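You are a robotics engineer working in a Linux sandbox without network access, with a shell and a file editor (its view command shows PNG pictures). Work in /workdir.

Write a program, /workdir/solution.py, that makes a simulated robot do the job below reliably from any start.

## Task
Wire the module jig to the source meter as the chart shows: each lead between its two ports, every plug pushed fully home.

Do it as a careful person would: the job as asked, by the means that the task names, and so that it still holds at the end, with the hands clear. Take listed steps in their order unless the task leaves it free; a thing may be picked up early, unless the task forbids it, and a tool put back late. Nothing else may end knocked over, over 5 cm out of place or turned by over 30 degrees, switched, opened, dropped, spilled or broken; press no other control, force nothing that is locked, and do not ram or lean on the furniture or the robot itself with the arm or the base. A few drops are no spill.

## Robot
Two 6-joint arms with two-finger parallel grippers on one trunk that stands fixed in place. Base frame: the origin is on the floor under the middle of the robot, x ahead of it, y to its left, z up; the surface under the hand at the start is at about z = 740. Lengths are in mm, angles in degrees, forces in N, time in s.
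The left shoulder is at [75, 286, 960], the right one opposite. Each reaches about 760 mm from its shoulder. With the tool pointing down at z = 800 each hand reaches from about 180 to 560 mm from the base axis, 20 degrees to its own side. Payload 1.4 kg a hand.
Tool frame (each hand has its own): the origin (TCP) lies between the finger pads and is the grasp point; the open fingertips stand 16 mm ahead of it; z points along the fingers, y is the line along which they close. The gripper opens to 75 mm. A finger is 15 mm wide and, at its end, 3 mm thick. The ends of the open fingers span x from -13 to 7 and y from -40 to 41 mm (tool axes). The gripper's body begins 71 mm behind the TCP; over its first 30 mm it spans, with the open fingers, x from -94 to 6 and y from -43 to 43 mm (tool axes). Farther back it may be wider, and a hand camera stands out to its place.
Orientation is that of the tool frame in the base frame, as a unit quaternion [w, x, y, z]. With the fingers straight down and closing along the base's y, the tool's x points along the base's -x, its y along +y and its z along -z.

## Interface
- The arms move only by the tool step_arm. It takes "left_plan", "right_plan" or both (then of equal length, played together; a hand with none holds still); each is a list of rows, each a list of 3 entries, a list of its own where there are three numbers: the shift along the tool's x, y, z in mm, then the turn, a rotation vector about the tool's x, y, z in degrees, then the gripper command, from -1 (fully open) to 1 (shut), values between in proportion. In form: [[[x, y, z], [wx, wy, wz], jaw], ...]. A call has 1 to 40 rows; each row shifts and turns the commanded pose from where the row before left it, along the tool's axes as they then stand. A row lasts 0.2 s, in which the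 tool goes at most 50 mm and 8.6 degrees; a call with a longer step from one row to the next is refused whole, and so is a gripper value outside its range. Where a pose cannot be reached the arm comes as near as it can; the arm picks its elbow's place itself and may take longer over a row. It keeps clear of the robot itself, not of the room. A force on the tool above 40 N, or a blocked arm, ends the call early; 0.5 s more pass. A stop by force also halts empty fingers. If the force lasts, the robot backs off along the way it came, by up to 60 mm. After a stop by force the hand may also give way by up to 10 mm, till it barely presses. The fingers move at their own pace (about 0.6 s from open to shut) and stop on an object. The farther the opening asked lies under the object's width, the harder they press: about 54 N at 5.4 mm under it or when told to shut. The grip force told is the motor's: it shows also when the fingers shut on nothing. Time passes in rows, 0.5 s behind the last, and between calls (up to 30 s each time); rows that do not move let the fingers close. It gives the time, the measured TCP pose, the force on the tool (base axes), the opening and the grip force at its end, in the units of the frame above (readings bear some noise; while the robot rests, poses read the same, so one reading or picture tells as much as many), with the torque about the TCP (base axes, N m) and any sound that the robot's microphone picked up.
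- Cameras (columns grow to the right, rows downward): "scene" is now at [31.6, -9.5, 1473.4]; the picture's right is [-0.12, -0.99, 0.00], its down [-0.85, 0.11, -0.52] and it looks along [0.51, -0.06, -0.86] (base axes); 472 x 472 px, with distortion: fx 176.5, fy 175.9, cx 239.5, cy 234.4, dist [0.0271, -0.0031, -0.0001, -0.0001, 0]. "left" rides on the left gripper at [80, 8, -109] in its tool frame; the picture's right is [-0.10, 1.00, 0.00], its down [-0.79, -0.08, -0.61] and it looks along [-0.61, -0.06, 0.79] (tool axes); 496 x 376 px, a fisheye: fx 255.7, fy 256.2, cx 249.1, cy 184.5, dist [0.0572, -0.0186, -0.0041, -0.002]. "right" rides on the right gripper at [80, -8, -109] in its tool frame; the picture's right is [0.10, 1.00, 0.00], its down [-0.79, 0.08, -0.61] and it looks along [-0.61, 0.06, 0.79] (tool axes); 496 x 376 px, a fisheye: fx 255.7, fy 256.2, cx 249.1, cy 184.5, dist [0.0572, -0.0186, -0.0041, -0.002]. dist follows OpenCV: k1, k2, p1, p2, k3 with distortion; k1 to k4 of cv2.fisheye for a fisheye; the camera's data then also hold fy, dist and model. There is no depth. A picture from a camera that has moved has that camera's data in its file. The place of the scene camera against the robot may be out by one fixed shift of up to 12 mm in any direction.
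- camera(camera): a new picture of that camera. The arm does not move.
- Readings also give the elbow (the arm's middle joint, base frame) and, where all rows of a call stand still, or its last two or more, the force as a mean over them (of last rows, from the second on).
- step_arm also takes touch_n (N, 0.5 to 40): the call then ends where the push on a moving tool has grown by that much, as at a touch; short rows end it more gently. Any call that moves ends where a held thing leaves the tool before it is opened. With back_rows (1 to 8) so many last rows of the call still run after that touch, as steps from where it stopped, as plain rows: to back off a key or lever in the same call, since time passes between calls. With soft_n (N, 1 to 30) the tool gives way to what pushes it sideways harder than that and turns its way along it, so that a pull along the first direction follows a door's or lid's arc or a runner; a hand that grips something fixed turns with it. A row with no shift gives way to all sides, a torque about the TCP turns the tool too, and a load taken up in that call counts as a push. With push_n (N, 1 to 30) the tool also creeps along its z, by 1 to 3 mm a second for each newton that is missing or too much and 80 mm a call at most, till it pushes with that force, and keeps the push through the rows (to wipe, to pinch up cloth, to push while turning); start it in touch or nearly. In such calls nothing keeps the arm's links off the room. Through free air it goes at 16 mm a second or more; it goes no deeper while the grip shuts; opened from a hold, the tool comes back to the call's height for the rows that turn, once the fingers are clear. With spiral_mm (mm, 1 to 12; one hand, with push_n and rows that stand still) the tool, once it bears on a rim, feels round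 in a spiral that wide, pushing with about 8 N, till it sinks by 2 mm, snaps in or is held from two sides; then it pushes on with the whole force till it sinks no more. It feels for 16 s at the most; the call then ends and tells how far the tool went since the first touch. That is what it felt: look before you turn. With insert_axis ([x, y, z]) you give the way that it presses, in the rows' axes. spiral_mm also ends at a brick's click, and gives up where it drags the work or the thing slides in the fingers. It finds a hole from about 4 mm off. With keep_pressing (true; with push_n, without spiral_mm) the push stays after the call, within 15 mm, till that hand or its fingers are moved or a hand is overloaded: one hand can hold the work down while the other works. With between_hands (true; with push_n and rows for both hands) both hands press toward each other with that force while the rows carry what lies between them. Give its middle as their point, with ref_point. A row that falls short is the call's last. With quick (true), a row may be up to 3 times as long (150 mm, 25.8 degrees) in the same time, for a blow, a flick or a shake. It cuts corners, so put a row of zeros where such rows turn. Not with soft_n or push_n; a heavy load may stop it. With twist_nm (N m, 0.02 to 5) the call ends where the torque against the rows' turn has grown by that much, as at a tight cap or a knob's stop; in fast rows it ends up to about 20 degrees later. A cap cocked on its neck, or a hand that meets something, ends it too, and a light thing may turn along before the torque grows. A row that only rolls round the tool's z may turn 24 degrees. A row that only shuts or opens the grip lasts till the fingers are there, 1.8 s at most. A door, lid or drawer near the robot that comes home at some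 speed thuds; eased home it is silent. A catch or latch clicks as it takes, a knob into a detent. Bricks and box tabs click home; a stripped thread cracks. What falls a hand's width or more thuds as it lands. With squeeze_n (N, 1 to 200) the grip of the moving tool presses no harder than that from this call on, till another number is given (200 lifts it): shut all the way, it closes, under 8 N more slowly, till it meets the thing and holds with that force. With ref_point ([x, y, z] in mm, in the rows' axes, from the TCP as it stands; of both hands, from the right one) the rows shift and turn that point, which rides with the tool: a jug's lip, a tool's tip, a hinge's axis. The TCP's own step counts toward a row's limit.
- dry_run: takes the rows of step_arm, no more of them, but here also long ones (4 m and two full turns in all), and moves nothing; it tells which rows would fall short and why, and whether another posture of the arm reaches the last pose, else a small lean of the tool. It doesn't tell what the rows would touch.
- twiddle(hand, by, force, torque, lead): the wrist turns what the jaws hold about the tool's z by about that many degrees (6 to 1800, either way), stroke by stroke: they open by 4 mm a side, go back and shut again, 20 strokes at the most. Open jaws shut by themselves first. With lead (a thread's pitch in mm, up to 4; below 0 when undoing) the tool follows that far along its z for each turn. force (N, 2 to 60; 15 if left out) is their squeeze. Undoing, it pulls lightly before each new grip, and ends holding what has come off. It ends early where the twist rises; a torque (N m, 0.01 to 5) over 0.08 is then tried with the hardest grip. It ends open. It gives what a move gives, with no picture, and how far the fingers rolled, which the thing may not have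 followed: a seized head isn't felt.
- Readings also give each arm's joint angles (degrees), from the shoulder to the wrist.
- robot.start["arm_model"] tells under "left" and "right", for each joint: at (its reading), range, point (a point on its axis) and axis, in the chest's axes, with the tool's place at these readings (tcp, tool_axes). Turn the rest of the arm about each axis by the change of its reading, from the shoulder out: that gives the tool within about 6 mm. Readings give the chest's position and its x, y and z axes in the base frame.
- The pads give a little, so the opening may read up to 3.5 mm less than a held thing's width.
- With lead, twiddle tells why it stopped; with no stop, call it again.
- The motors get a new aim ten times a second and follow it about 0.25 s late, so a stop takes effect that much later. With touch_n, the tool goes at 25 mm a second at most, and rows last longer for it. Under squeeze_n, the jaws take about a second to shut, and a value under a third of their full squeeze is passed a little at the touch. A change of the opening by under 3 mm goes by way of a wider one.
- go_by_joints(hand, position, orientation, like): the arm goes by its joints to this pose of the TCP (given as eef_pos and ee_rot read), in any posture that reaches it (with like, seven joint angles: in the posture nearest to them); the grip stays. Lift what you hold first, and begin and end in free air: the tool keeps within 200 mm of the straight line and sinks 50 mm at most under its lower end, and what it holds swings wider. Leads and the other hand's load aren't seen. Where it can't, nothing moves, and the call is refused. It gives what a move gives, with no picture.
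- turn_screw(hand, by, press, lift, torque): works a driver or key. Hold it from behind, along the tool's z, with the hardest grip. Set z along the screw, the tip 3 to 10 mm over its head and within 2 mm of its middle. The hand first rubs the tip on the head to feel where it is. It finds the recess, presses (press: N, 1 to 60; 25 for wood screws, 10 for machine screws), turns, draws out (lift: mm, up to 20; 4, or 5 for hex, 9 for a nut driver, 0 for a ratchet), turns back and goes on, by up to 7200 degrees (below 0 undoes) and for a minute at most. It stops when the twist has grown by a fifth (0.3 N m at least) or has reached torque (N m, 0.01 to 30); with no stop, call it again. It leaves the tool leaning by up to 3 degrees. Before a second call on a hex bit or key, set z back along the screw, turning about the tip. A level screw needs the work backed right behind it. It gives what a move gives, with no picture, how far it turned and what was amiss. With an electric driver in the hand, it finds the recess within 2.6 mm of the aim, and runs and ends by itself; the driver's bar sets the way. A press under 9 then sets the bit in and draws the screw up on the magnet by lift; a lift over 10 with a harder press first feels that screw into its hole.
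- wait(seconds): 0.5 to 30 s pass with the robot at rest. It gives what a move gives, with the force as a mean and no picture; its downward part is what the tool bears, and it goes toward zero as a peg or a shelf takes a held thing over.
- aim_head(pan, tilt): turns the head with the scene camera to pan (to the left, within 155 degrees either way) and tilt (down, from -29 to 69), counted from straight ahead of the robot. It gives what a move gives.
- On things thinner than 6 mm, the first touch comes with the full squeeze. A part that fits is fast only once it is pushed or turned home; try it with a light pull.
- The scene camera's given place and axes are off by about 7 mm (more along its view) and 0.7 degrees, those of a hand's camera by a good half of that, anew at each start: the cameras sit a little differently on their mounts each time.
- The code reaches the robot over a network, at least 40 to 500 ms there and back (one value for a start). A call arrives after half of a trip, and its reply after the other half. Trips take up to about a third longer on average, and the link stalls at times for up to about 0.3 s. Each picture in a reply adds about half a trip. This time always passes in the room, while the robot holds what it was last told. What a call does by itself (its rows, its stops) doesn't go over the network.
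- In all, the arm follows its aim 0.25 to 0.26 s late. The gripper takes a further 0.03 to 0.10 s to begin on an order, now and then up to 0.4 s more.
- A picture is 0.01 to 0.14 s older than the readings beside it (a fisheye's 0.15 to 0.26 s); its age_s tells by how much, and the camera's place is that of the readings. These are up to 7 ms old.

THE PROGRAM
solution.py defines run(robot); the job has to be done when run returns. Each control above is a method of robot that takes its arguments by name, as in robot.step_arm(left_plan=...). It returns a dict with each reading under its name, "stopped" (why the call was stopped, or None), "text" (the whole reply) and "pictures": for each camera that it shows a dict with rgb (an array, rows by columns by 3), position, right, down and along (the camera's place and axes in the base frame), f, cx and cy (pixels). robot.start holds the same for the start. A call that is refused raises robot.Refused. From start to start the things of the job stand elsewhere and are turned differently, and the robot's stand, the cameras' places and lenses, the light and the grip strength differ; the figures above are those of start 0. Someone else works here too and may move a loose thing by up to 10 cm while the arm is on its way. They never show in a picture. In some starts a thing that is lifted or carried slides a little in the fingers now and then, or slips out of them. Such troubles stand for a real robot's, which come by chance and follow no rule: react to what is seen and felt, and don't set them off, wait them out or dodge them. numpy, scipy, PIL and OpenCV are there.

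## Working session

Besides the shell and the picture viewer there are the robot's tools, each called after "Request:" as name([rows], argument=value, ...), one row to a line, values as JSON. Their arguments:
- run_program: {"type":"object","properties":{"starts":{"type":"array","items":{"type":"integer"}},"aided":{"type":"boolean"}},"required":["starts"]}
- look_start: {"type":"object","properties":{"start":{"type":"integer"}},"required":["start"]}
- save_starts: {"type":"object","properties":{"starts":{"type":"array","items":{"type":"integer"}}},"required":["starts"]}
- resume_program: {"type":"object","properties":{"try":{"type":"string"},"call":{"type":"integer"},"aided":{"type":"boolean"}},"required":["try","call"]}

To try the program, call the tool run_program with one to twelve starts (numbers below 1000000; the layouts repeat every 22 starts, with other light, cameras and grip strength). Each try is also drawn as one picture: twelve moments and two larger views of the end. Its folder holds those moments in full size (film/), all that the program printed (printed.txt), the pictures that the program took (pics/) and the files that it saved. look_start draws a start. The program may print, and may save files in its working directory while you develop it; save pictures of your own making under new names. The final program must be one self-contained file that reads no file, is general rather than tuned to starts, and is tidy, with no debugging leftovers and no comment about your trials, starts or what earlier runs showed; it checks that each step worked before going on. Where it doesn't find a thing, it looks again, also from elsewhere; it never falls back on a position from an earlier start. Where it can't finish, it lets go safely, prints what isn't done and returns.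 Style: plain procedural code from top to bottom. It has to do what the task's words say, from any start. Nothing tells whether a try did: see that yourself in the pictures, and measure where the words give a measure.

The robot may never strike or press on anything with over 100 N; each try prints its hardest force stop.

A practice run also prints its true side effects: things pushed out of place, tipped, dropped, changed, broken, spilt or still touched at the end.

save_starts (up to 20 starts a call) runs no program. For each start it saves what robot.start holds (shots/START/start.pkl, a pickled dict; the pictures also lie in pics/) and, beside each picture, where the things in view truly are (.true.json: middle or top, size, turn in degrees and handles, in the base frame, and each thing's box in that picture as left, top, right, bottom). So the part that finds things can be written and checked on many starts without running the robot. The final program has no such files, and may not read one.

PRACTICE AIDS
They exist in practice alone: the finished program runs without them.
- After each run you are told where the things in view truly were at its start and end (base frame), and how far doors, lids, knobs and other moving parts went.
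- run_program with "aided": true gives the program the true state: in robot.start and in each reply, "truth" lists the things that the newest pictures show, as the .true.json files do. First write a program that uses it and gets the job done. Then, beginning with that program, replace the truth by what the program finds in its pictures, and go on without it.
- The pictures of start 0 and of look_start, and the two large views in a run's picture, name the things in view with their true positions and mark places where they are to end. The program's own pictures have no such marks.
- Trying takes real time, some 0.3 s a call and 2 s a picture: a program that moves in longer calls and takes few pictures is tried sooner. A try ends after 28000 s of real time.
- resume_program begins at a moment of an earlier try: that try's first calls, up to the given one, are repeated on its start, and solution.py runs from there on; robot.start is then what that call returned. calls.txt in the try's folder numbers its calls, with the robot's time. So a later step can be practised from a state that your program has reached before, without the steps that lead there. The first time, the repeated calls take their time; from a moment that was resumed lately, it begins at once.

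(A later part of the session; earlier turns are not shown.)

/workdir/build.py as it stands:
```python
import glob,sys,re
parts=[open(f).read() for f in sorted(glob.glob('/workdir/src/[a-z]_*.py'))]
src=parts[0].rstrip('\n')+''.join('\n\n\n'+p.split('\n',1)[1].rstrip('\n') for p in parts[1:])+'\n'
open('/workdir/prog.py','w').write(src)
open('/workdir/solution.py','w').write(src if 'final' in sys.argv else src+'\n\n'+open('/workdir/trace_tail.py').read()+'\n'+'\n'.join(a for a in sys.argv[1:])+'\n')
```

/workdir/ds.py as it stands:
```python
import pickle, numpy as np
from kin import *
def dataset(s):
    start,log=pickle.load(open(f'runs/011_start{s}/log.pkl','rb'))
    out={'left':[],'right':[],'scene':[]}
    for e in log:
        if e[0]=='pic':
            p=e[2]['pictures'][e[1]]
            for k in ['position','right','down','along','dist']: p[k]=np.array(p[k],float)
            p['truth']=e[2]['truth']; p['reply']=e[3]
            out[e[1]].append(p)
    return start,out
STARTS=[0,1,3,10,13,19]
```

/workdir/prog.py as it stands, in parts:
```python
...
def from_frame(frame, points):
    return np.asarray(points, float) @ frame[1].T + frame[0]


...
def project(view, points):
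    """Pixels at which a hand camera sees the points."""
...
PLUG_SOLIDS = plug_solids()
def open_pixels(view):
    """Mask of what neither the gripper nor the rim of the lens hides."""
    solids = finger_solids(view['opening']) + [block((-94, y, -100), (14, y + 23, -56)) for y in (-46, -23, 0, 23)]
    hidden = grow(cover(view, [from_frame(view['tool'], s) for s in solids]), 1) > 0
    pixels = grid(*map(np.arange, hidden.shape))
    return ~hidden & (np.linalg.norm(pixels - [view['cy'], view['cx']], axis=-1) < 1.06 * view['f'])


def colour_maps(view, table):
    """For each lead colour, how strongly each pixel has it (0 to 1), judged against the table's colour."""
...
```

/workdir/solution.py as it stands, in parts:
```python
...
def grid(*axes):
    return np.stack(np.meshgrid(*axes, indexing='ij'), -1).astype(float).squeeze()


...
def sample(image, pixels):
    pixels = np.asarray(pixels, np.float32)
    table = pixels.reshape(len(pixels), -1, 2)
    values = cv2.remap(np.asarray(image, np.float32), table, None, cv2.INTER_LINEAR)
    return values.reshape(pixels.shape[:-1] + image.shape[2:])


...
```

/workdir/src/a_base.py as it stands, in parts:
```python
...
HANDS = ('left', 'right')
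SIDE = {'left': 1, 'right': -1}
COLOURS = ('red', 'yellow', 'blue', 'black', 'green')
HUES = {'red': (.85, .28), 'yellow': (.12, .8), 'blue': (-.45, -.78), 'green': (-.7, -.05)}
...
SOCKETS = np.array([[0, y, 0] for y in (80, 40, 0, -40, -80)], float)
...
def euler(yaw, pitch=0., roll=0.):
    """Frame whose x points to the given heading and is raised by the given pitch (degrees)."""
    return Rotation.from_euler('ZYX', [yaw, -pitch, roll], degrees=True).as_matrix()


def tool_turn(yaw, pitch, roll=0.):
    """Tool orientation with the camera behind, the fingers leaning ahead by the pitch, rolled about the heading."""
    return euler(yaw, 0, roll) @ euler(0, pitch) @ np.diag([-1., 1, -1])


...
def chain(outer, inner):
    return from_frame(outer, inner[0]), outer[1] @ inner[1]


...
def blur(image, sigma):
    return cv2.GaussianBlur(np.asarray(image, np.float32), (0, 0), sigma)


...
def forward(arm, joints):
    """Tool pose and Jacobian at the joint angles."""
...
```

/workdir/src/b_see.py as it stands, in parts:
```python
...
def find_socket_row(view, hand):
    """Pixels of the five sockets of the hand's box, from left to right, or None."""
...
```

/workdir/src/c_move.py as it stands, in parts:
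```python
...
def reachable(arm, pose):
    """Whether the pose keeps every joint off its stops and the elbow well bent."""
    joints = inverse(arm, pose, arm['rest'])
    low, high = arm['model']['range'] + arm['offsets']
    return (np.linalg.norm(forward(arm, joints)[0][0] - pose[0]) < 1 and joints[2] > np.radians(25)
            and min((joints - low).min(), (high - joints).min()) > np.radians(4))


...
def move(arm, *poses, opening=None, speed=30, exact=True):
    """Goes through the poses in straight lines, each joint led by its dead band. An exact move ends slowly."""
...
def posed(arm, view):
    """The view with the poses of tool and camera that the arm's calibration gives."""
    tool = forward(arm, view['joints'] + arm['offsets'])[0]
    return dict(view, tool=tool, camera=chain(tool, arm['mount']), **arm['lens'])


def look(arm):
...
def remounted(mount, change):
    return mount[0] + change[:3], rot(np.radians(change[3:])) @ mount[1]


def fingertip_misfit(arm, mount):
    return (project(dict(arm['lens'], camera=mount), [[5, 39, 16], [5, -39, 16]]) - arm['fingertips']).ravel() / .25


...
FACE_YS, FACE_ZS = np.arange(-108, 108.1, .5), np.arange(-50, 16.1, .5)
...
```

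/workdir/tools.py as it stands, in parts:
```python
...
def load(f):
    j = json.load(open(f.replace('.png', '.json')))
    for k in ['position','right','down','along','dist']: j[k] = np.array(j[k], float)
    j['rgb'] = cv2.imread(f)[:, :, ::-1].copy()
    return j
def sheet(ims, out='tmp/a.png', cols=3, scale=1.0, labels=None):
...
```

```bash
cd /workdir && grep -v "  tool" runs/013_start10/printed.txt | grep -v "fit 1.*tipz 76" | cut -c1-200 | head -90; cat > lg.py <<'E'
import pickle,glob,sys
from prog import *
from tools import sheet
np.set_printoptions(precision=1,suppress=True,linewidth=220)
def log(run):
    L=pickle.load(open(f'runs/{run}/log.pkl','rb')); F=sorted([f for f in glob.glob(f'runs/{run}/pics/*.png') if '/000_' not in f and 'scene' not in f],key=lambda f:int(f.split('/')[-1].split('_')[0]))
    for v,f in zip(L['views'],F[-len(L['views']):]): v['file']=f
    L['V']={v['n']:v for v in L['views']}
    return L
def full(v):
    v=dict(v,rgb=cv2.imread(v['file'])[:,:,::-1].copy()); v['open']=open_pixels(v)
    if v['table'] is not None: v.update(colour_maps(v,v['table']))
    return v
def outline(im,v,plug,col=(255,0,255),k=1):
    for s in PLUG_SOLIDS:
        cv2.polylines(im,[cv2.convexHull(np.round(((project(v,from_frame(plug,s))+.5)*k-.5)*16).astype(np.int32))],True,col,1,cv2.LINE_AA,4)
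def crop(v,plugs=(),k=2,box=(150,270,190,310)):
    im=cv2.resize(v['rgb'],None,fx=k,fy=k,interpolation=cv2.INTER_CUBIC)
    for P,c in zip(plugs,[(255,0,255),(0,255,255)]*9): outline(im,v,P,c,k=k)
    return im[::-1,::-1][int(box[0]*k):int(box[1]*k),int(box[2]*k):int(box[3]*k)]
if __name__=='__main__':
    L=log(sys.argv[1]); mode=sys.argv[2]; ims=[]; ns=[min(L['V'],key=lambda m:abs(m-int(n))) for n in sys.argv[3:]]
    for n in ns:
        v=full(L['V'][n]); P=[e[2] for e in L['ev'] if e[0]==n][-1:]
        ims.append(crop(v,P,2.5) if mode=='c' else crop(v,P,1,(100,376,0,496)))
    sheet(ims,cols=5 if mode=='c' else 3,labels=ns)
E
```

```text
6 cam True [85.3 5.9 -120.6]
18 cal 6 [0.0 -0.8 2.2 3.2 -2.5 2.1] [464.5 95.4 796.5] 0.64 [1.5 1.3 0.9 160.3 2.4 1.9]
20 cal 7 [-0.0 -0.7 1.7 4.1 -2.9 1.4] [461.0 94.9 796.5] -0.10 [1.8 0.5 0.7 160.3 2.7 1.8 1.4]
26 cam True [80.9 -9.2 -109.4]
38 cal 6 [-0.0 0.2 -0.1 0.9 -1.3 3.0] [486.1 -231.2 795.8] 0.30 [1.2 0.3 0.5 0.6 0.8 1.4]
40 cal 7 [-0.0 0.2 -0.1 1.0 -1.2 2.9] [485.9 -231.4 795.6] 0.39 [1.3 0.4 0.4 0.6 0.8 1.5 0.6]
44 survey l-red[331,81,96] r-red[433,-419,283] l-yel[259,257,88] r-yel[283,-250,271] l-blu[426,268,83] r-blu[376,-219,243] l-bla[292,110,95] r-bla[193,-79,102] l-gre[339,183,95] r-gre[433,-318,268]
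44 pick_up R red [433.2 -418.5 747.0 283.4] {0 32 0 26.00 0.00} t=80
46  fit 1 [431.9 -417.8 747.1 282.4] 0.96 err [-7.9 -2.5 0.1] tilt 90 tipz 800.84
48  fit 2 [432.2 -418.5 746.1 282.5] 0.94 err [-7.1 -2.3 -0.9] tilt 90 tipz 761.29
50  fit 1 [432.1 -417.4 746.2 282.5] 0.84 err [-8.2 -2.2 -0.8] tilt 90 tipz 739.37
51  grip 0 13.50 53.10
53  fit 1 [6.6 0.1 4.4 31.1] 0.74 err [-7.6 -1.3 0.3] tilt 90 tipz 773.18
53 pick_up -> [6.6 0.1 4.4 31.1]
53 plug_in R red [6.6 0.1 4.4 31.1] t=98
55  socket_drift -> [0.0 -1.5 -1.5]
57  socket_drift -> [0.0 0.5 0.0]
61  !! None ['heard: snap']
61 plug_in -> True
62 grip 26 26.60 0.00
68 survey l-red[321,72,99] l-yel[257,257,89] r-yel[283,-250,271] l-blu[422,268,82] r-blu[377,-222,242] l-bla[289,110,94] r-bla[192,-71,89] l-gre[336,183,95] r-gre[434,-318,268]
68 pick_up R green [433.8 -317.8 747.0 268.0] {0 20 8 26.00 23.60} t=126
70  fit 1 [432.9 -315.3 746.5 268.0] 0.97 err [-9.5 -4.4 -0.5] tilt 90 tipz 802.11
72  fit 2 [433.0 -316.5 746.1 268.0] 0.94 err [-8.4 -4.3 -0.9] tilt 90 tipz 761.08
74  fit 1 [432.4 -316.7 746.1 267.5] 0.89 err [-8.1 -4.9 -0.9] tilt 90 tipz 740.96
75  grip 0 13.50 53.40
77  fit 1 [6.1 0.1 4.1 19.5] 0.80 err [-7.6 -3.0 -0.2] tilt 90 tipz 774.95
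77 pick_up -> [6.1 0.1 4.1 19.5]
77 plug_in R green [6.1 0.1 4.1 19.5] t=145
79  socket_drift -> [0.0 -1.5 -0.5]
81  socket_drift -> [0.0 -1.0 0.0]
87  !! None ['heard: snap']
87 plug_in -> True
88 grip 26 26.60 0.00
94 survey l-red[319,74,98] l-yel[256,258,87] r-yel[282,-249,272] l-blu[422,269,80] r-blu[376,-222,243] l-bla[287,111,95] r-bla[191,-69,86] l-gre[334,169,96]
94 pick_up L blue [421.6 268.7 747.0 80.0] {0 32 -8 26.00 8.00} t=177
96  fit 1 [434.0 269.9 746.2 84.8] 0.95 err [-11.4 25.1 -0.8] tilt 90 tipz 803.24
98  fit 2 [434.1 270.5 746.2 84.7] 0.93 err [-10.8 25.0 -0.8] tilt 90 tipz 763.84
100  fit 1 [434.0 271.3 746.2 84.7] 0.89 err [-10.1 25.2 -0.8] tilt 90 tipz 743.03
101  grip 0 13.50 52.90
103  fit 1 [7.8 -0.1 2.1 31.2] 0.87 err [-9.2 24.2 1.2] tilt 90 tipz 778.36
103 pick_up -> [7.8 -0.1 2.1 31.2]
103 plug_in L blue [7.8 -0.1 2.1 31.2] t=195
105  socket_drift -> [0.0 3.5 0.0]
107  socket_drift -> [0.0 1.0 -0.5]
114  !! None ['heard: snap']
114 plug_in -> True
115 grip 26 26.60 0.10
121 survey l-red[332,68,100] l-yel[264,257,89] r-yel[287,-248,270] r-blu[376,-213,241] l-bla[298,108,96] r-bla[202,-79,85] l-gre[344,174,99]
121 pick_up R blue [376.1 -213.1 747.0 241.2] {30 26 0 35.00 37.80} t=228
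123  fit 1 [370.0 -213.9 750.0 241.2] 0.96 err [-5.1 -7.4 1.0] tilt 94 tipz 798.72
125  fit 2 [369.9 -215.5 748.1 241.4] 0.90 err [-3.7 -6.7 -0.9] tilt 94 tipz 761.35
127  fit 1 [370.5 -214.4 748.0 243.6] 0.88 err [-5.3 -6.5 -1.0] tilt 94 tipz 740.08
128  grip 0 13.50 53.00
130  fit 1 [21.6 0.6 5.9 24.1] 0.82 err [-5.8 -2.7 0.4] tilt 92 tipz 775.51
130 pick_up -> [21.6 0.6 5.9 24.1]
130 plug_in R blue [21.6 0.6 5.9 24.1] t=246
132  socket_drift -> [0.0 0.5 -1.0]
134  socket_drift -> [0.0 0.0 -1.0]
140  socket_drift -> [0.0 0.0 0.0]
142  socket_drift -> [0.0 0.5 0.5]
150  socket_drift -> [0.0 0.5 0.0]
152  socket_drift -> [0.0 0.0 0.0]
160  socket_drift -> [0.0 0.0 0.5]
162  socket_drift -> [0.0 -0.5 -1.0]
170  socket_drift -> [0.0 0.0 0.0]
172  socket_drift -> [0.0 0.0 -1.0]
180  socket_drift -> [0.0 0.0 0.5]
182  socket_drift -> [0.0 0.5 0.5]
187  socket_drift -> [0.0 -0.5 0.0]
189  socket_drift -> [0.0 0.5 -0.5]
194 plug_in -> False
195 grip 26 26.60 0.00
                                                                                                                                                                                                        
```

View /workdir/runs/013_start10/film.png

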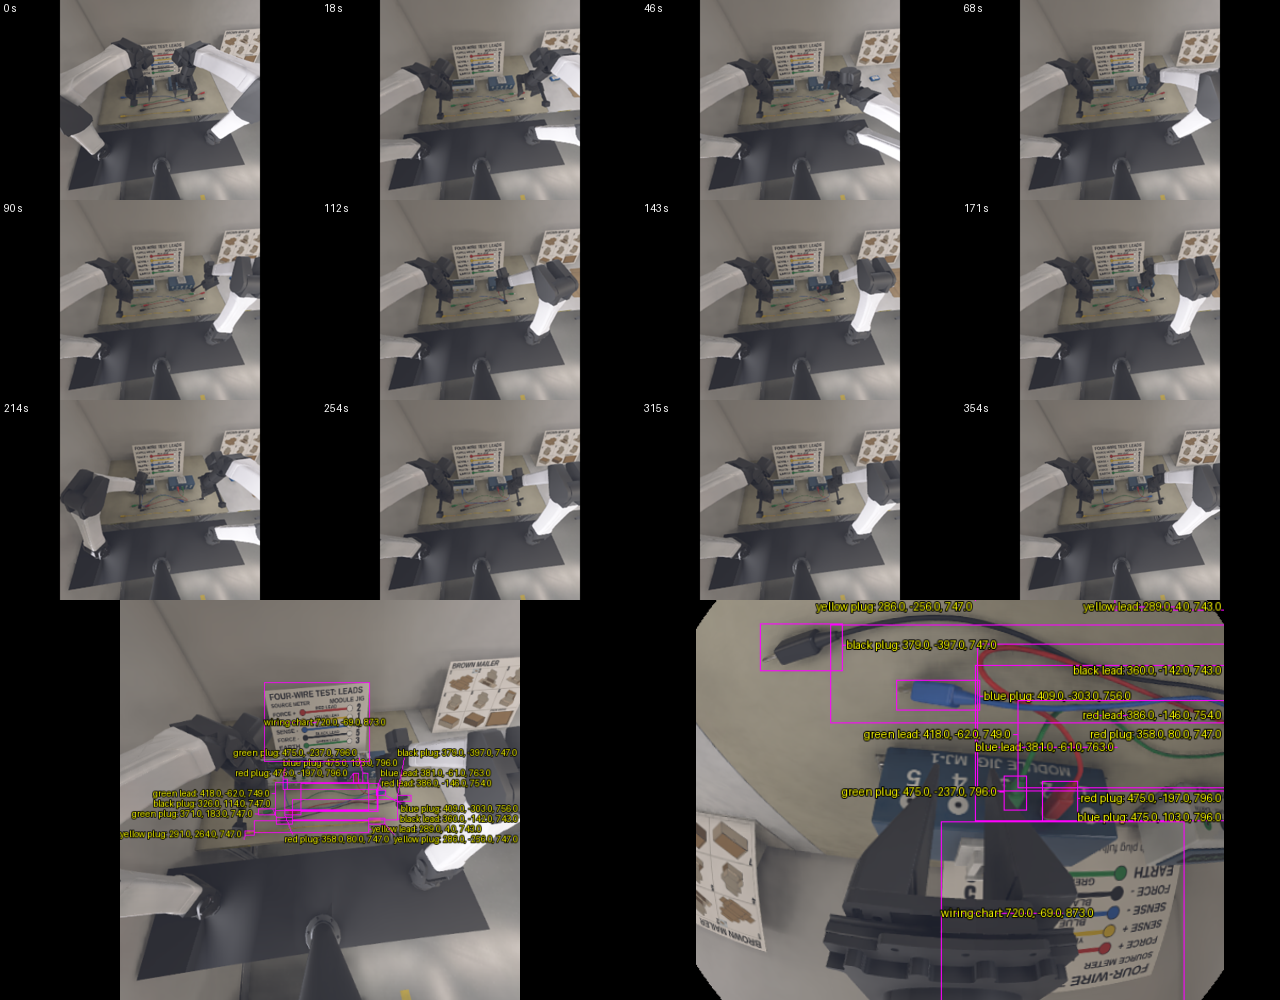

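```bash
cd /workdir && python lg.py 013_start10 c 50 53 55 57 63 100 103 105 107 123 125 127 130 132 134 && sed -n '/^130 plug_in/,/^150/p' runs/013_start10/printed.txt | cut -c1-100
```

```text
130 plug_in R blue [21.6 0.6 5.9 24.1] t=246
131    tool [-85.3 -42.3 7.5] [0.2 8.1 0.5] 13.50 [0.4 1.0 1.6]
132  socket_drift -> [0.0 0.5 -1.0]
133    tool [-72.8 -42.2 5.0] [-0.1 8.1 0.3] 13.50 [-2.9 -1.3 0.1]
134  socket_drift -> [0.0 0.0 -1.0]
135    tool [-65.0 -41.7 5.7] [-0.1 8.0 0.3] 13.50 [-3.5 -0.6 0.8]
136    tool [-63.6 -41.3 7.4] [0.0 7.8 0.5] 13.50 [-0.2 -0.4 -2.6]
137    tool [-60.0 -41.1 6.0] [-0.0 8.0 0.5] 13.30 [-7.7 -0.5 1.3]
138    tool [-58.2 -41.9 5.5] [-0.2 9.0 0.4] 13.30 [-15.3 -0.6 3.4]
139    tool [-78.1 -42.3 5.5] [-0.3 8.3 0.2] 13.50 [2.8 -0.3 -0.8]
140  socket_drift -> [0.0 0.0 0.0]
141    tool [-71.1 -40.3 11.6] [-0.0 7.7 0.7] 13.50 [-1.1 -0.4 -1.4]
142  socket_drift -> [0.0 0.5 0.5]
143    tool [-65.6 -40.6 10.0] [-0.2 7.8 0.5] 13.50 [-4.4 -0.8 0.3]
144    tool [-64.3 -41.7 10.1] [0.4 7.9 0.3] 13.50 [-3.1 0.1 0.8]
145    tool [-64.0 -42.3 11.0] [-0.2 7.9 0.2] 13.50 [0.1 0.1 -1.6]
146    tool [-63.9 -40.5 11.1] [-0.0 7.8 0.4] 13.50 [-1.5 -1.4 -2.6]
147    tool [-60.0 -40.3 10.2] [-0.1 8.1 0.5] 13.50 [-7.8 -0.3 1.6]
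148    tool [-57.9 -40.9 11.0] [-0.4 8.9 0.5] 13.50 [-12.9 -0.1 3.0]
149    tool [-78.4 -40.7 7.0] [0.1 8.1 0.5] 13.50 [4.1 0.0 -1.2]
150  socket_drift -> [0.0 0.5 0.0]
```

View /workdir/tmp/a.png

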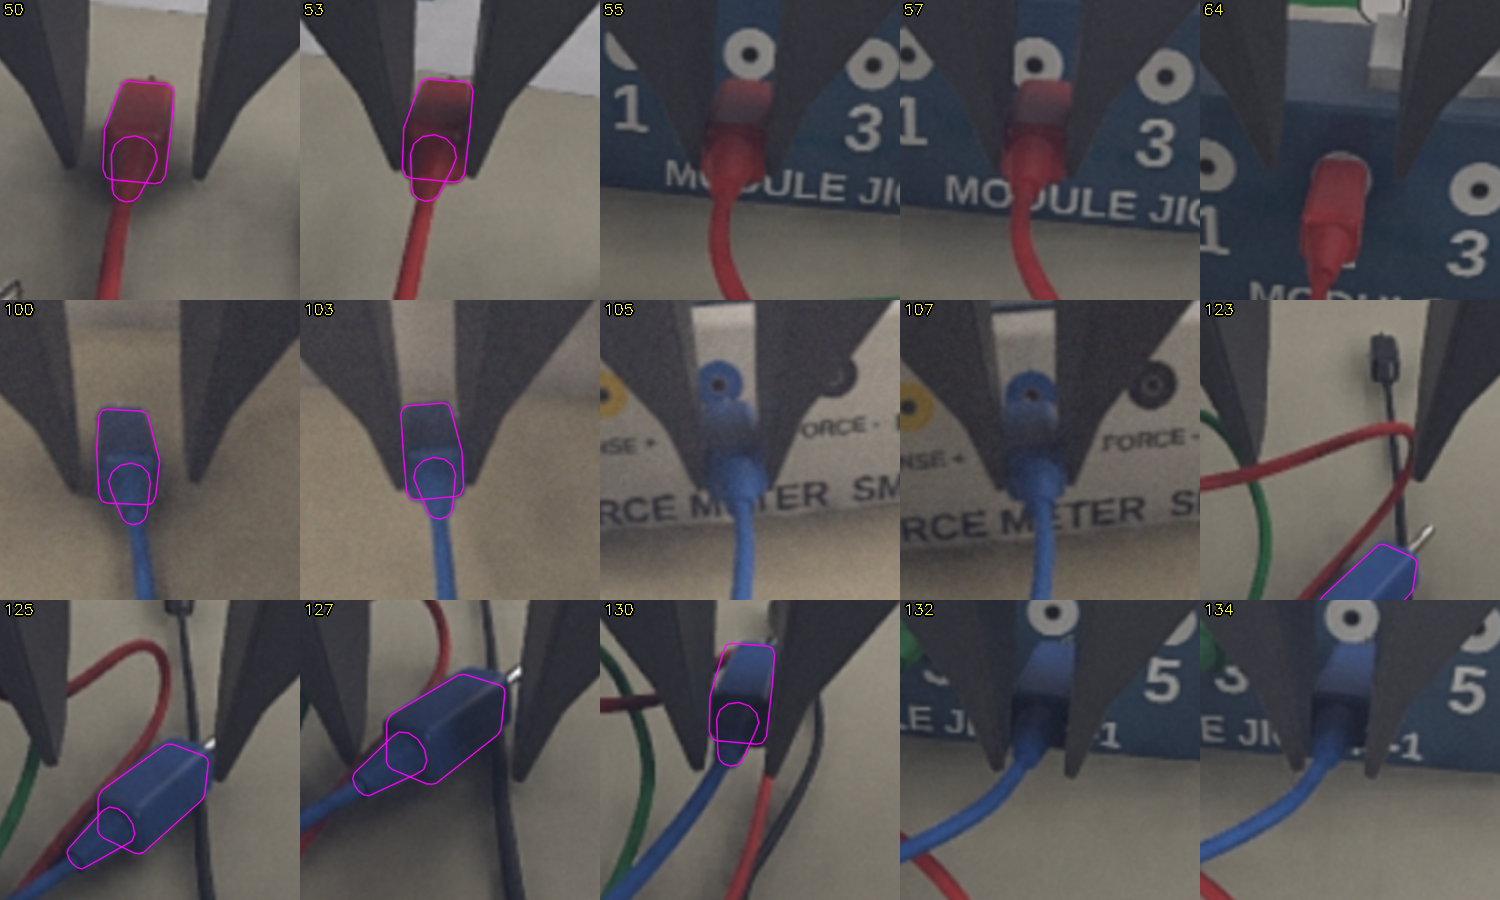

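```bash
cd /workdir && cat > t7.py <<'E'
from lg import *
import os
D={}
for run,by in [('013_start1',33),('013_start10',-67)]:
    L=log(run)
    for h in HANDS:
        arm=L['arms'][h]; V=[full(v) for v in L['views'] if v['hand']==h and v['n']<41][2:9]
        for v in V: v['row']=find_socket_row(v,h); v.pop('rgb'); v.pop('open')
        V=[v for v in V if v['row'] is not None and abs(project(posed(arm,v),from_frame(arm['box'],SOCKETS))-v['row']).max()<20]
        D[run,h]=arm,V,np.array([491,by+170*SIDE[h],796.])
pickle.dump(D,open('tmp/cal.pkl','wb'))
for known in (1,0):
  for key,(arm,V,B) in D.items():
    def trial(x):
        l=dict(arm['lens']); l['f']*=1+x[16]/100; l['fy']*=1+x[16]/100; l['dist']=np.array(l['dist'])+[x[17]/100,0,0,0]; l['cx']+=x[18]; l['cy']+=x[19]
        return dict(arm,offsets=np.radians(x[:6]),mount=remounted(arm['mount'],x[10:16]),lens=l)
    def res(x,det=0):
        t=trial(x); e=np.array([project(posed(t,v),from_frame((B+x[6:9],euler(x[9])),SOCKETS))-v['row'] for v in V]); c=e.mean(1,keepdims=True)
        if det: return (e-c).std().round(2),c.std().round(2)
        return np.r_[(e-c).ravel()/.2,c.ravel()/.6,fingertip_misfit(t,t['mount']),x/np.r_[.8,1,1,2,2,2,[.5,.5,.5,.1] if known else [99,99,1,5],20,20,20,.5,.5,.5,2,1,2,2]]
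    x=least_squares(res,np.zeros(20)).x
    print(key,'q',x[:6],'box',x[6:10],'mt',x[10:16],'lens',x[16:],*res(x,1))
E
python t7.py
```

```text
('013_start1', 'left') q [-0.4  1.2 -1.7  2.3  0.1  1.8] box [-0.7 -0.   0.2  0.1] mt [ 2.2  0.9 -1.7  0.3  0.1  0.3] lens [ 1.8  0.  -0.9 -1.5] 0.15 0.51
('013_start1', 'right') q [-1.   2.7 -3.4  5.8  1.   2.9] box [-2.  -0.4  0.7 -0.1] mt [ 0.7 -3.9 -2.8 -0.8  0.5 -0.5] lens [ 2.6  1.  -2.4 -0. ] 0.21 1.53
('013_start10', 'left') q [-1.9  2.9 -3.7  5.6 -0.8  1. ] box [-1.4  0.2  0.5  0.1] mt [-4.1  5.5 -5.   1.   1.6  0.5] lens [2.3 0.8 3.2 3.2] 0.16 1.35
('013_start10', 'right') q [-0.8  0.8 -0.9  1.2 -1.2  2.7] box [-0.4  0.2 -0.2 -0.1] mt [ 1.  -0.2 -1.8  0.1  0.8 -0. ] lens [ 1.2  0.2 -0.1 -2.9] 0.14 0.64
('013_start1', 'left') q [ 0.   0.3 -0.3  1.9 -0.1  1.9] box [-8.1 -1.9 -0.   0.1] mt [ 1.7 -0.4 -0.2  0.1 -0.   0.1] lens [ 0.6 -0.3 -1.5 -1.9] 0.14 0.22
('013_start1', 'right') q [-0.  -0.2  0.9  4.6 -0.   2.8] box [-24.9   1.7  -0.1   0. ] mt [-0.1  0.6  1.1  0.1  0.1  0.1] lens [-0.8  0.3  0.6 -1.7] 0.12 0.28
('013_start10', 'left') q [-0.   0.4  0.2  4.6 -2.4  1.2] box [-26.2  -9.    0.1  -0.6] mt [-2.6  0.4 -0.9  0.1  0.8  0.1] lens [-0.4 -0.2  0.1  0.7] 0.13 0.5
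('013_start10', 'right') q [-0.   0.4 -0.2  1.  -1.3  2.9] box [-4.7  5.8 -0.9  0.3] mt [ 0.7  0.4 -1.2  0.2  0.7  0. ] lens [ 0.7 -0.1  0.2 -2.9] 0.14 0.46
```

```bash
cd /workdir && cat > t8.py <<'E'
from lg import *
D=pickle.load(open('tmp/cal.pkl','rb'))
for sz,sf in ((1,.01),(5,.01),(5,1)):
  for key,(arm,V,B) in D.items():
    def trial(x):
        l=dict(arm['lens']); l['f']*=1+x[16]/100; l['fy']*=1+x[16]/100
        return dict(arm,offsets=np.radians(x[:6]),mount=remounted(arm['mount'],x[10:16]),lens=l)
    def res(x,det=0):
        t=trial(x); e=np.array([project(posed(t,v),from_frame((B+x[6:9],euler(x[9])),SOCKETS))-v['row'] for v in V]); c=e.mean(1,keepdims=True)
        if det: return (e-c).std().round(2),c.std().round(2)
        return np.r_[(e-c).ravel()/.2,c.ravel()/.8,fingertip_misfit(t,t['mount']),x/np.r_[.5,.5,.5,3,3,3,99,99,sz,5,20,20,20,.5,.5,.5,sf]]
    r=least_squares(res,np.zeros(17)); x=r.x; sd=np.sqrt(np.diag(np.linalg.inv(r.jac.T@r.jac)))
    q=arm['rest']
    print(key,'q',x[:6],'box',x[6:10],'tcp',forward(arm,q+np.radians(x[:6]))[0][0]-forward(arm,q)[0][0],'mt',x[10:16],'f',x[16:],*res(x,1))
  print(sd)
E
python t8.py
```

```text
('013_start1', 'left') q [-0.   0.1 -0.   1.7 -0.1  1.8] box [-9.3 -1.6 -0.3 -0. ] tcp [-6.6  1.5  0.8] mt [ 0.9 -0.3  0.3 -0.1 -0.3 -0.1] f [0.] 0.15 0.29
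('013_start1', 'right') q [-0.   0.1  0.3  5.  -0.1  3. ] box [-23.5   2.6  -0.2  -0.1] tcp [-16.1 -12.6   1.9] mt [ 0.3  0.3 -0.1  0.1 -0.1  0.1] f [-0.] 0.13 0.43
('013_start10', 'left') q [-0.   0.4  0.   4.7 -2.4  1.1] box [-25.9  -9.4   0.4  -0.7] tcp [-18.6   7.4   2.3] mt [-2.2  0.5 -1.5  0.1  0.9  0.1] f [-0.] 0.13 0.51
('013_start10', 'right') q [-0.   0.3  0.1  0.9 -1.4  2.9] box [-6.4  5.9 -1.5  0.4] tcp [-5.2  4.  -0.3] mt [-0.3  0.7 -0.6  0.2  0.2  0.1] f [0.] 0.16 0.45
[0.5 0.2 0.2 0.2 0.2 0.2 1.3 3.8 0.9 0.5 0.4 0.6 0.3 0.2 0.1 0.2 0. ]
('013_start1', 'left') q [-0.   0.3  0.   1.7 -0.2  1.8] box [-9.6 -1.6 -1.7 -0. ] tcp [-6.4  1.4 -0.1] mt [ 0.8 -0.3  0.3 -0.1 -0.3 -0.1] f [0.] 0.15 0.31
('013_start1', 'right') q [-0.   0.2  0.3  5.  -0.1  3. ] box [-23.8   2.6  -1.1  -0.1] tcp [-16.1 -12.4   1.3] mt [ 0.3  0.3 -0.1  0.1 -0.1  0.1] f [-0.] 0.13 0.44
('013_start10', 'left') q [-0.   0.2 -0.1  4.8 -2.3  1. ] box [-25.2  -9.4   2.7  -0.8] tcp [-18.9   8.    3.9] mt [-2.1  0.5 -1.4  0.1  0.9  0.1] f [-0.] 0.13 0.49
('013_start10', 'right') q [-0.   1.   0.2  0.5 -1.4  3. ] box [-7.5  5.6 -6.8  0.3] tcp [-4.   4.7 -4.2] mt [-0.6  0.5 -0.7  0.2  0.3  0.1] f [0.] 0.14 0.48
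[0.5 0.3 0.3 0.2 0.2 0.2 1.3 3.7 1.9 0.5 0.4 0.6 0.3 0.2 0.1 0.2 0. ]
('013_start1', 'left') q [-0.   0.3 -0.2  1.8 -0.2  1.8] box [-8.8 -1.8 -1.1 -0. ] tcp [-6.3  1.3  0.7] mt [ 1.3 -0.1 -0.4 -0.1 -0.3 -0.1] f [0.5] 0.14 0.32
('013_start1', 'right') q [-0.   0.2  0.4  4.9 -0.1  3. ] box [-24.3   2.4  -1.5  -0.1] tcp [-16.1 -12.4   0.7] mt [ 0.1  0.4  0.3  0.1 -0.1  0.1] f [-0.3] 0.13 0.4
('013_start10', 'left') q [-0.   0.2  0.   4.7 -2.4  1. ] box [-25.6  -9.3   2.3  -0.7] tcp [-18.8   7.9   3.4] mt [-2.3  0.4 -1.   0.1  0.9  0.1] f [-0.3] 0.13 0.49
('013_start10', 'right') q [-0.   1.   0.   0.7 -1.4  3. ] box [-6.8  5.7 -6.3  0.3] tcp [-3.9  4.7 -3.6] mt [-0.2  0.5 -1.2  0.2  0.3  0.1] f [0.3] 0.14 0.48
[0.5 0.3 0.3 0.3 0.2 0.2 1.6 3.8 2.1 0.5 0.6 0.6 0.7 0.2 0.1 0.2 0.5]
```

```bash
cd /workdir
cat > t9.py <<'E'
from lg import *
from ds import dataset,STARTS
ims=[]
for s,fx,my in zip(STARTS,(541,491,491,491,491,541),(-67,33,-17,-67,33,-17)):
    st,d=dataset(s); p=d['left'][3]; v=dict(p,camera=(p['position'],np.transpose([p['right'],p['down'],p['along']])))
    G=from_frame((np.array([fx+270,my,870.]),euler(0,-15)),grid([0],np.arange(300,-300,-1.),np.arange(140,-110,-1.)).transpose(1,0,2))
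    ims.append(sample(v['rgb'],project(v,G)).astype(np.uint8))
for run in ('013_start1','013_start10'):
    ims.append(log(run)['arms']['right']['face'].T[::-1,::-1].astype(np.uint8))
sheet(ims,cols=2,scale=1.3)
E
python t9.py
```

```text
(no output)
```

View /workdir/tmp/a.png

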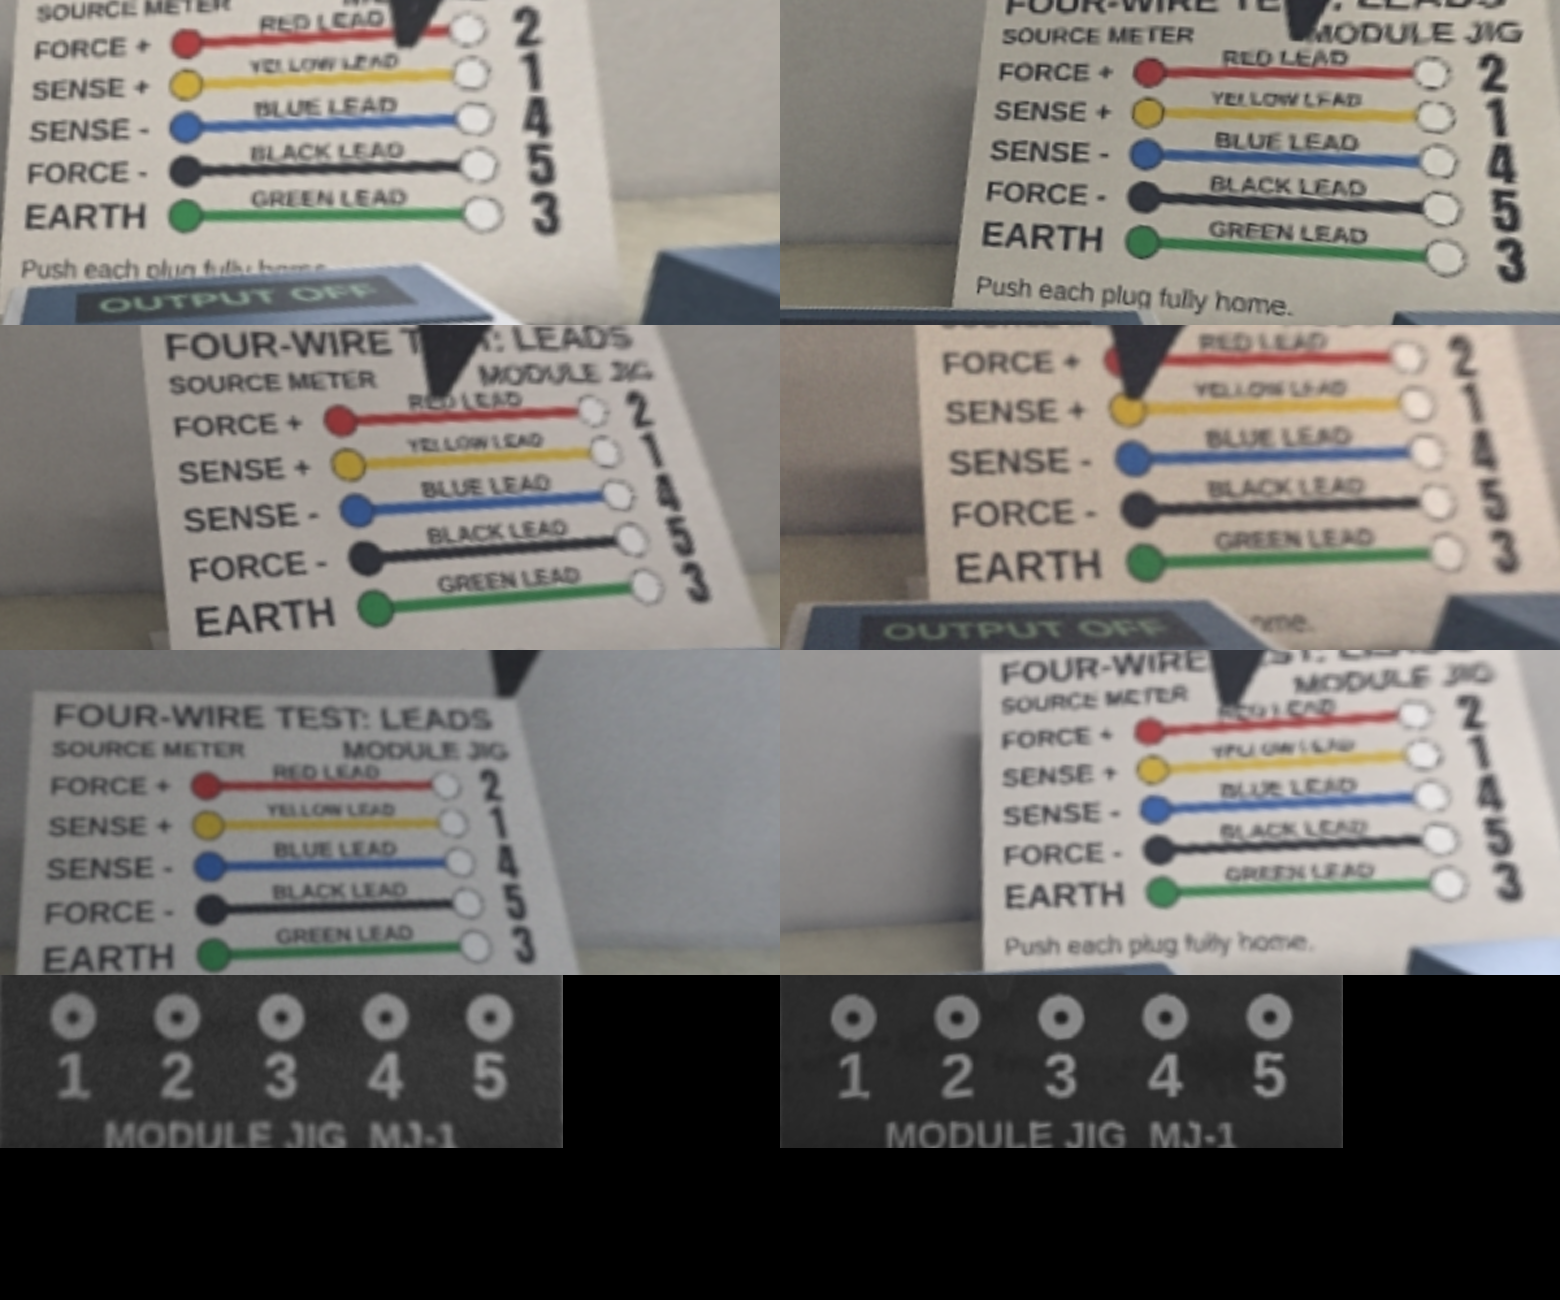

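```bash
cd /workdir && mv src/d_task.py src/e_task.py && sed -i '1s/.*/from d_chart import */' src/e_task.py && cat > src/d_chart.py <<'E'
from c_move import *
# ---------------------------------------------------------------- reading the chart

def chart_bars(view, pixels):
    """Right end and direction of each lead's bar, in the cells of a picture taken at those pixels; or None."""
    bars = {}
    for colour in HUES:
        _, labels, stats, _ = cv2.connectedComponentsWithStats((sample(view[colour], pixels) > .3).astype(np.uint8))
        lengths = stats[:, cv2.CC_STAT_HEIGHT] * (stats[:, cv2.CC_STAT_AREA] < 20 * stats[:, cv2.CC_STAT_HEIGHT])
        if lengths.max() < 120:
            return None
        cells = np.argwhere(labels == lengths.argmax())
        line, end = np.polyfit(*cells.T, 1), cells[:, 0].min()
        bars[colour] = np.array([end, np.polyval(line, end)]), -np.array([1, line[0]]) / np.hypot(1, line[0])
    ends = np.array(sorted((end for end, _ in bars.values()), key=lambda end: end[1]))
    gaps = np.diff(ends[:, 1])
    spacing = (ends[-1] - ends[0]) / max(round(gaps.sum() / max(np.median(gaps), 1)), 1)
    spare = [(end + sign * spacing, way) for end, way in bars.values() for sign in (1, -1)
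             if np.linalg.norm(ends - end - sign * spacing, axis=1).min() > spacing[1] / 2]
    if gaps.min() < 15 or not spare:
        return None
    light = sample(view['rgb'].max(2), pixels)
    bars['black'] = min(spare, key=lambda b: sample(light.T, np.linspace(b[0], b[0] - 120 * b[1])).mean())
    return bars, spacing


def digit_scores(view, plane, jig_face):
    """How well the digit at the end of each lead's bar matches the digit under each socket of the jig; or None."""
    pixels = project(view, from_frame(plane, grid([0], np.arange(-330, 330), np.arange(-130, 190))))
    found = chart_bars(view, pixels)
    if found is None:
        return None
    (bars, spacing), ink = found, -sample(view['rgb'].max(2), pixels)
    glyphs = [jig_face[abs(FACE_YS - y) <= 10][:, abs(FACE_ZS + 22.5) <= 10] for y in SOCKETS[:, 1]]
    scores = np.zeros((5, 5))
    for row, (end, way) in enumerate(bars[colour] for colour in COLOURS):
        for wide, tall in itertools.product((36, 42, 48), (39, 42, 45)):
            cell = grid(np.arange(-2.3, -.6, 1 / wide), np.arange(-.7, .7, 1 / tall))
            patch = sample(ink.T, end + cell @ [-way * spacing[1], spacing])
            scores[row] = np.maximum(scores[row], [cv2.matchTemplate(patch, glyph, cv2.TM_CCOEFF_NORMED).max()
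                                                   for glyph in glyphs])
    return scores


def assign(scores):
    """The best pairing of colours with sockets, and by how much it beats the next best."""
    ranked = sorted((scores[range(5), order].sum(), order) for order in itertools.permutations(range(5)))
    return dict(zip(COLOURS, ranked[-1][1])), ranked[-1][0] - ranked[-2][0]


def read_chart(left, right):
    """Which socket of the jig the chart gives to each lead, or None."""
    middle = (left['box'][0] + right['box'][0]) / 2, left['box'][1]
    plane, total = chain(middle, ([270, 0, 75], euler(0, -25))), np.zeros((5, 5))
    for x, y, z, yaw in ((40, 30, 165, -10), (40, 0, 145, 0), (20, 90, 165, -10), (-40, 20, 150, -20), (-40, 60, 190, 10)):
        pose = chain(middle, ([x, y, z], tool_turn(yaw, 68)))
        if reachable(left, pose) and move(left, pose, opening=0):
            scores = digit_scores(look(left), plane, right['face'])
            if scores is not None and scores.max(1).min() > .5:
                total += scores
                ports, margin = assign(total)
                if margin > .15:
                    return ports
    return None
E
python build.py; cat > t9.py <<'E'
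from lg import *
from ds import dataset,STARTS
np.set_printoptions(precision=2)
F=[log(r)['arms']['right']['face'] for r in ('013_start1','013_start10')]
for s,fx,my in zip(STARTS,(541,491,491,491,491,541),(-67,33,-17,-67,33,-17)):
    st,d=dataset(s)
    for h in HANDS:
        mk=lambda p:dict(p,camera=(p['position'],np.transpose([p['right'],p['down'],p['along']])))
        v=mk(d[h][1]); table=np.median(sample(v['rgb'],project(v,grid(np.arange(320,470,5),SIDE[h]*np.arange(50,330,5),[740]))).reshape(-1,3),0)
        v=mk(d[h][3]); v.update(colour_maps(v,table))
        S=[digit_scores(v,(np.array([fx+270,my,870.]),euler(0,-25)),f) for f in F]
        print(s,h,[None if x is None else (list(assign(x)[0].values()),round(assign(x)[1],2),x.max(1)) for x in S])
print(S[0])
L=log('013_start10'); L1=log('013_start1'); ims=[]
for l,n in [(L,132),(L1,80),(L1,82),(L1,131),(L,105)]:
    v=full(l['V'][n]); lo=np.log(blur(v['rgb'],.6)+4)-np.log(v['table']+4)
    f=lambda a:cv2.applyColorMap(np.clip(a*255,0,255).astype(np.uint8),cv2.COLORMAP_JET)[...,::-1]
    for a in [v['rgb'],f(-(lo[...,0]-lo[...,1])/.7),f((lo[...,2]-lo[...,1])/.7),f(1+lo[...,2]/1.5)]: ims.append(a[::-1,::-1][155:255,200:300])
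sheet(ims,cols=8,scale=2)
E
python t9.py | sed 's/np.float64//g; s/array//g'
```

```text
0 left [([1, 0, 3, 4, 2], (0.02), ([0.53, 0.78, 0.84, 0.63, 0.77])), ([1, 0, 3, 4, 2], (0.03), ([0.52, 0.76, 0.81, 0.57, 0.74]))]
0 right [([1, 0, 3, 4, 2], (0.22), ([0.94, 0.89, 0.95, 0.93, 0.95])), ([1, 0, 3, 4, 2], (0.22), ([0.9 , 0.86, 0.91, 0.89, 0.92]))]
1 left [([0, 4, 1, 3, 2], (0.01), ([0.44, 0.35, 0.21, 0.15, 0.43])), ([0, 2, 1, 3, 4], (0.01), ([0.44, 0.34, 0.22, 0.14, 0.41]))]
1 right [([1, 0, 3, 4, 2], (0.23), ([0.95, 0.89, 0.95, 0.93, 0.95])), ([1, 0, 3, 4, 2], (0.24), ([0.91, 0.86, 0.92, 0.9 , 0.93]))]
3 left [([1, 0, 3, 4, 2], (0.18), ([0.92, 0.89, 0.91, 0.89, 0.91])), ([1, 0, 3, 4, 2], (0.17), ([0.88, 0.86, 0.88, 0.84, 0.86]))]
3 right [([1, 0, 3, 4, 2], (0.22), ([0.95, 0.89, 0.95, 0.93, 0.95])), ([1, 0, 3, 4, 2], (0.23), ([0.91, 0.87, 0.93, 0.9 , 0.92]))]
10 left [([1, 0, 3, 4, 2], (0.16), ([0.91, 0.89, 0.91, 0.88, 0.9 ])), ([1, 0, 3, 4, 2], (0.15), ([0.86, 0.85, 0.86, 0.83, 0.85]))]
10 right [([1, 0, 3, 4, 2], (0.22), ([0.96, 0.89, 0.95, 0.93, 0.84])), ([1, 0, 3, 4, 2], (0.22), ([0.92, 0.87, 0.92, 0.91, 0.82]))]
13 left [([1, 0, 3, 4, 2], (0.19), ([0.91, 0.89, 0.92, 0.91, 0.93])), ([1, 0, 3, 4, 2], (0.19), ([0.86, 0.86, 0.88, 0.86, 0.89]))]
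13 right [([1, 0, 3, 4, 2], (0.26), ([0.95, 0.89, 0.95, 0.94, 0.95])), ([1, 0, 3, 4, 2], (0.26), ([0.92, 0.87, 0.93, 0.91, 0.93]))]
19 left [([1, 0, 3, 4, 2], (0.19), ([0.91, 0.88, 0.93, 0.89, 0.93])), ([1, 0, 3, 4, 2], (0.19), ([0.86, 0.84, 0.88, 0.84, 0.88]))]
19 right [([1, 0, 3, 4, 2], (0.13), ([0.96, 0.89, 0.95, 0.21, 0.95])), ([1, 0, 3, 4, 2], (0.15), ([0.93, 0.87, 0.91, 0.23, 0.92]))]
[[0.82 0.96 0.82 0.67 0.68]
 [0.89 0.65 0.72 0.78 0.55]
 [0.78 0.7  0.74 0.95 0.76]
 [0.19 0.17 0.19 0.21 0.16]
 [0.83 0.84 0.95 0.8  0.8 ]]
```

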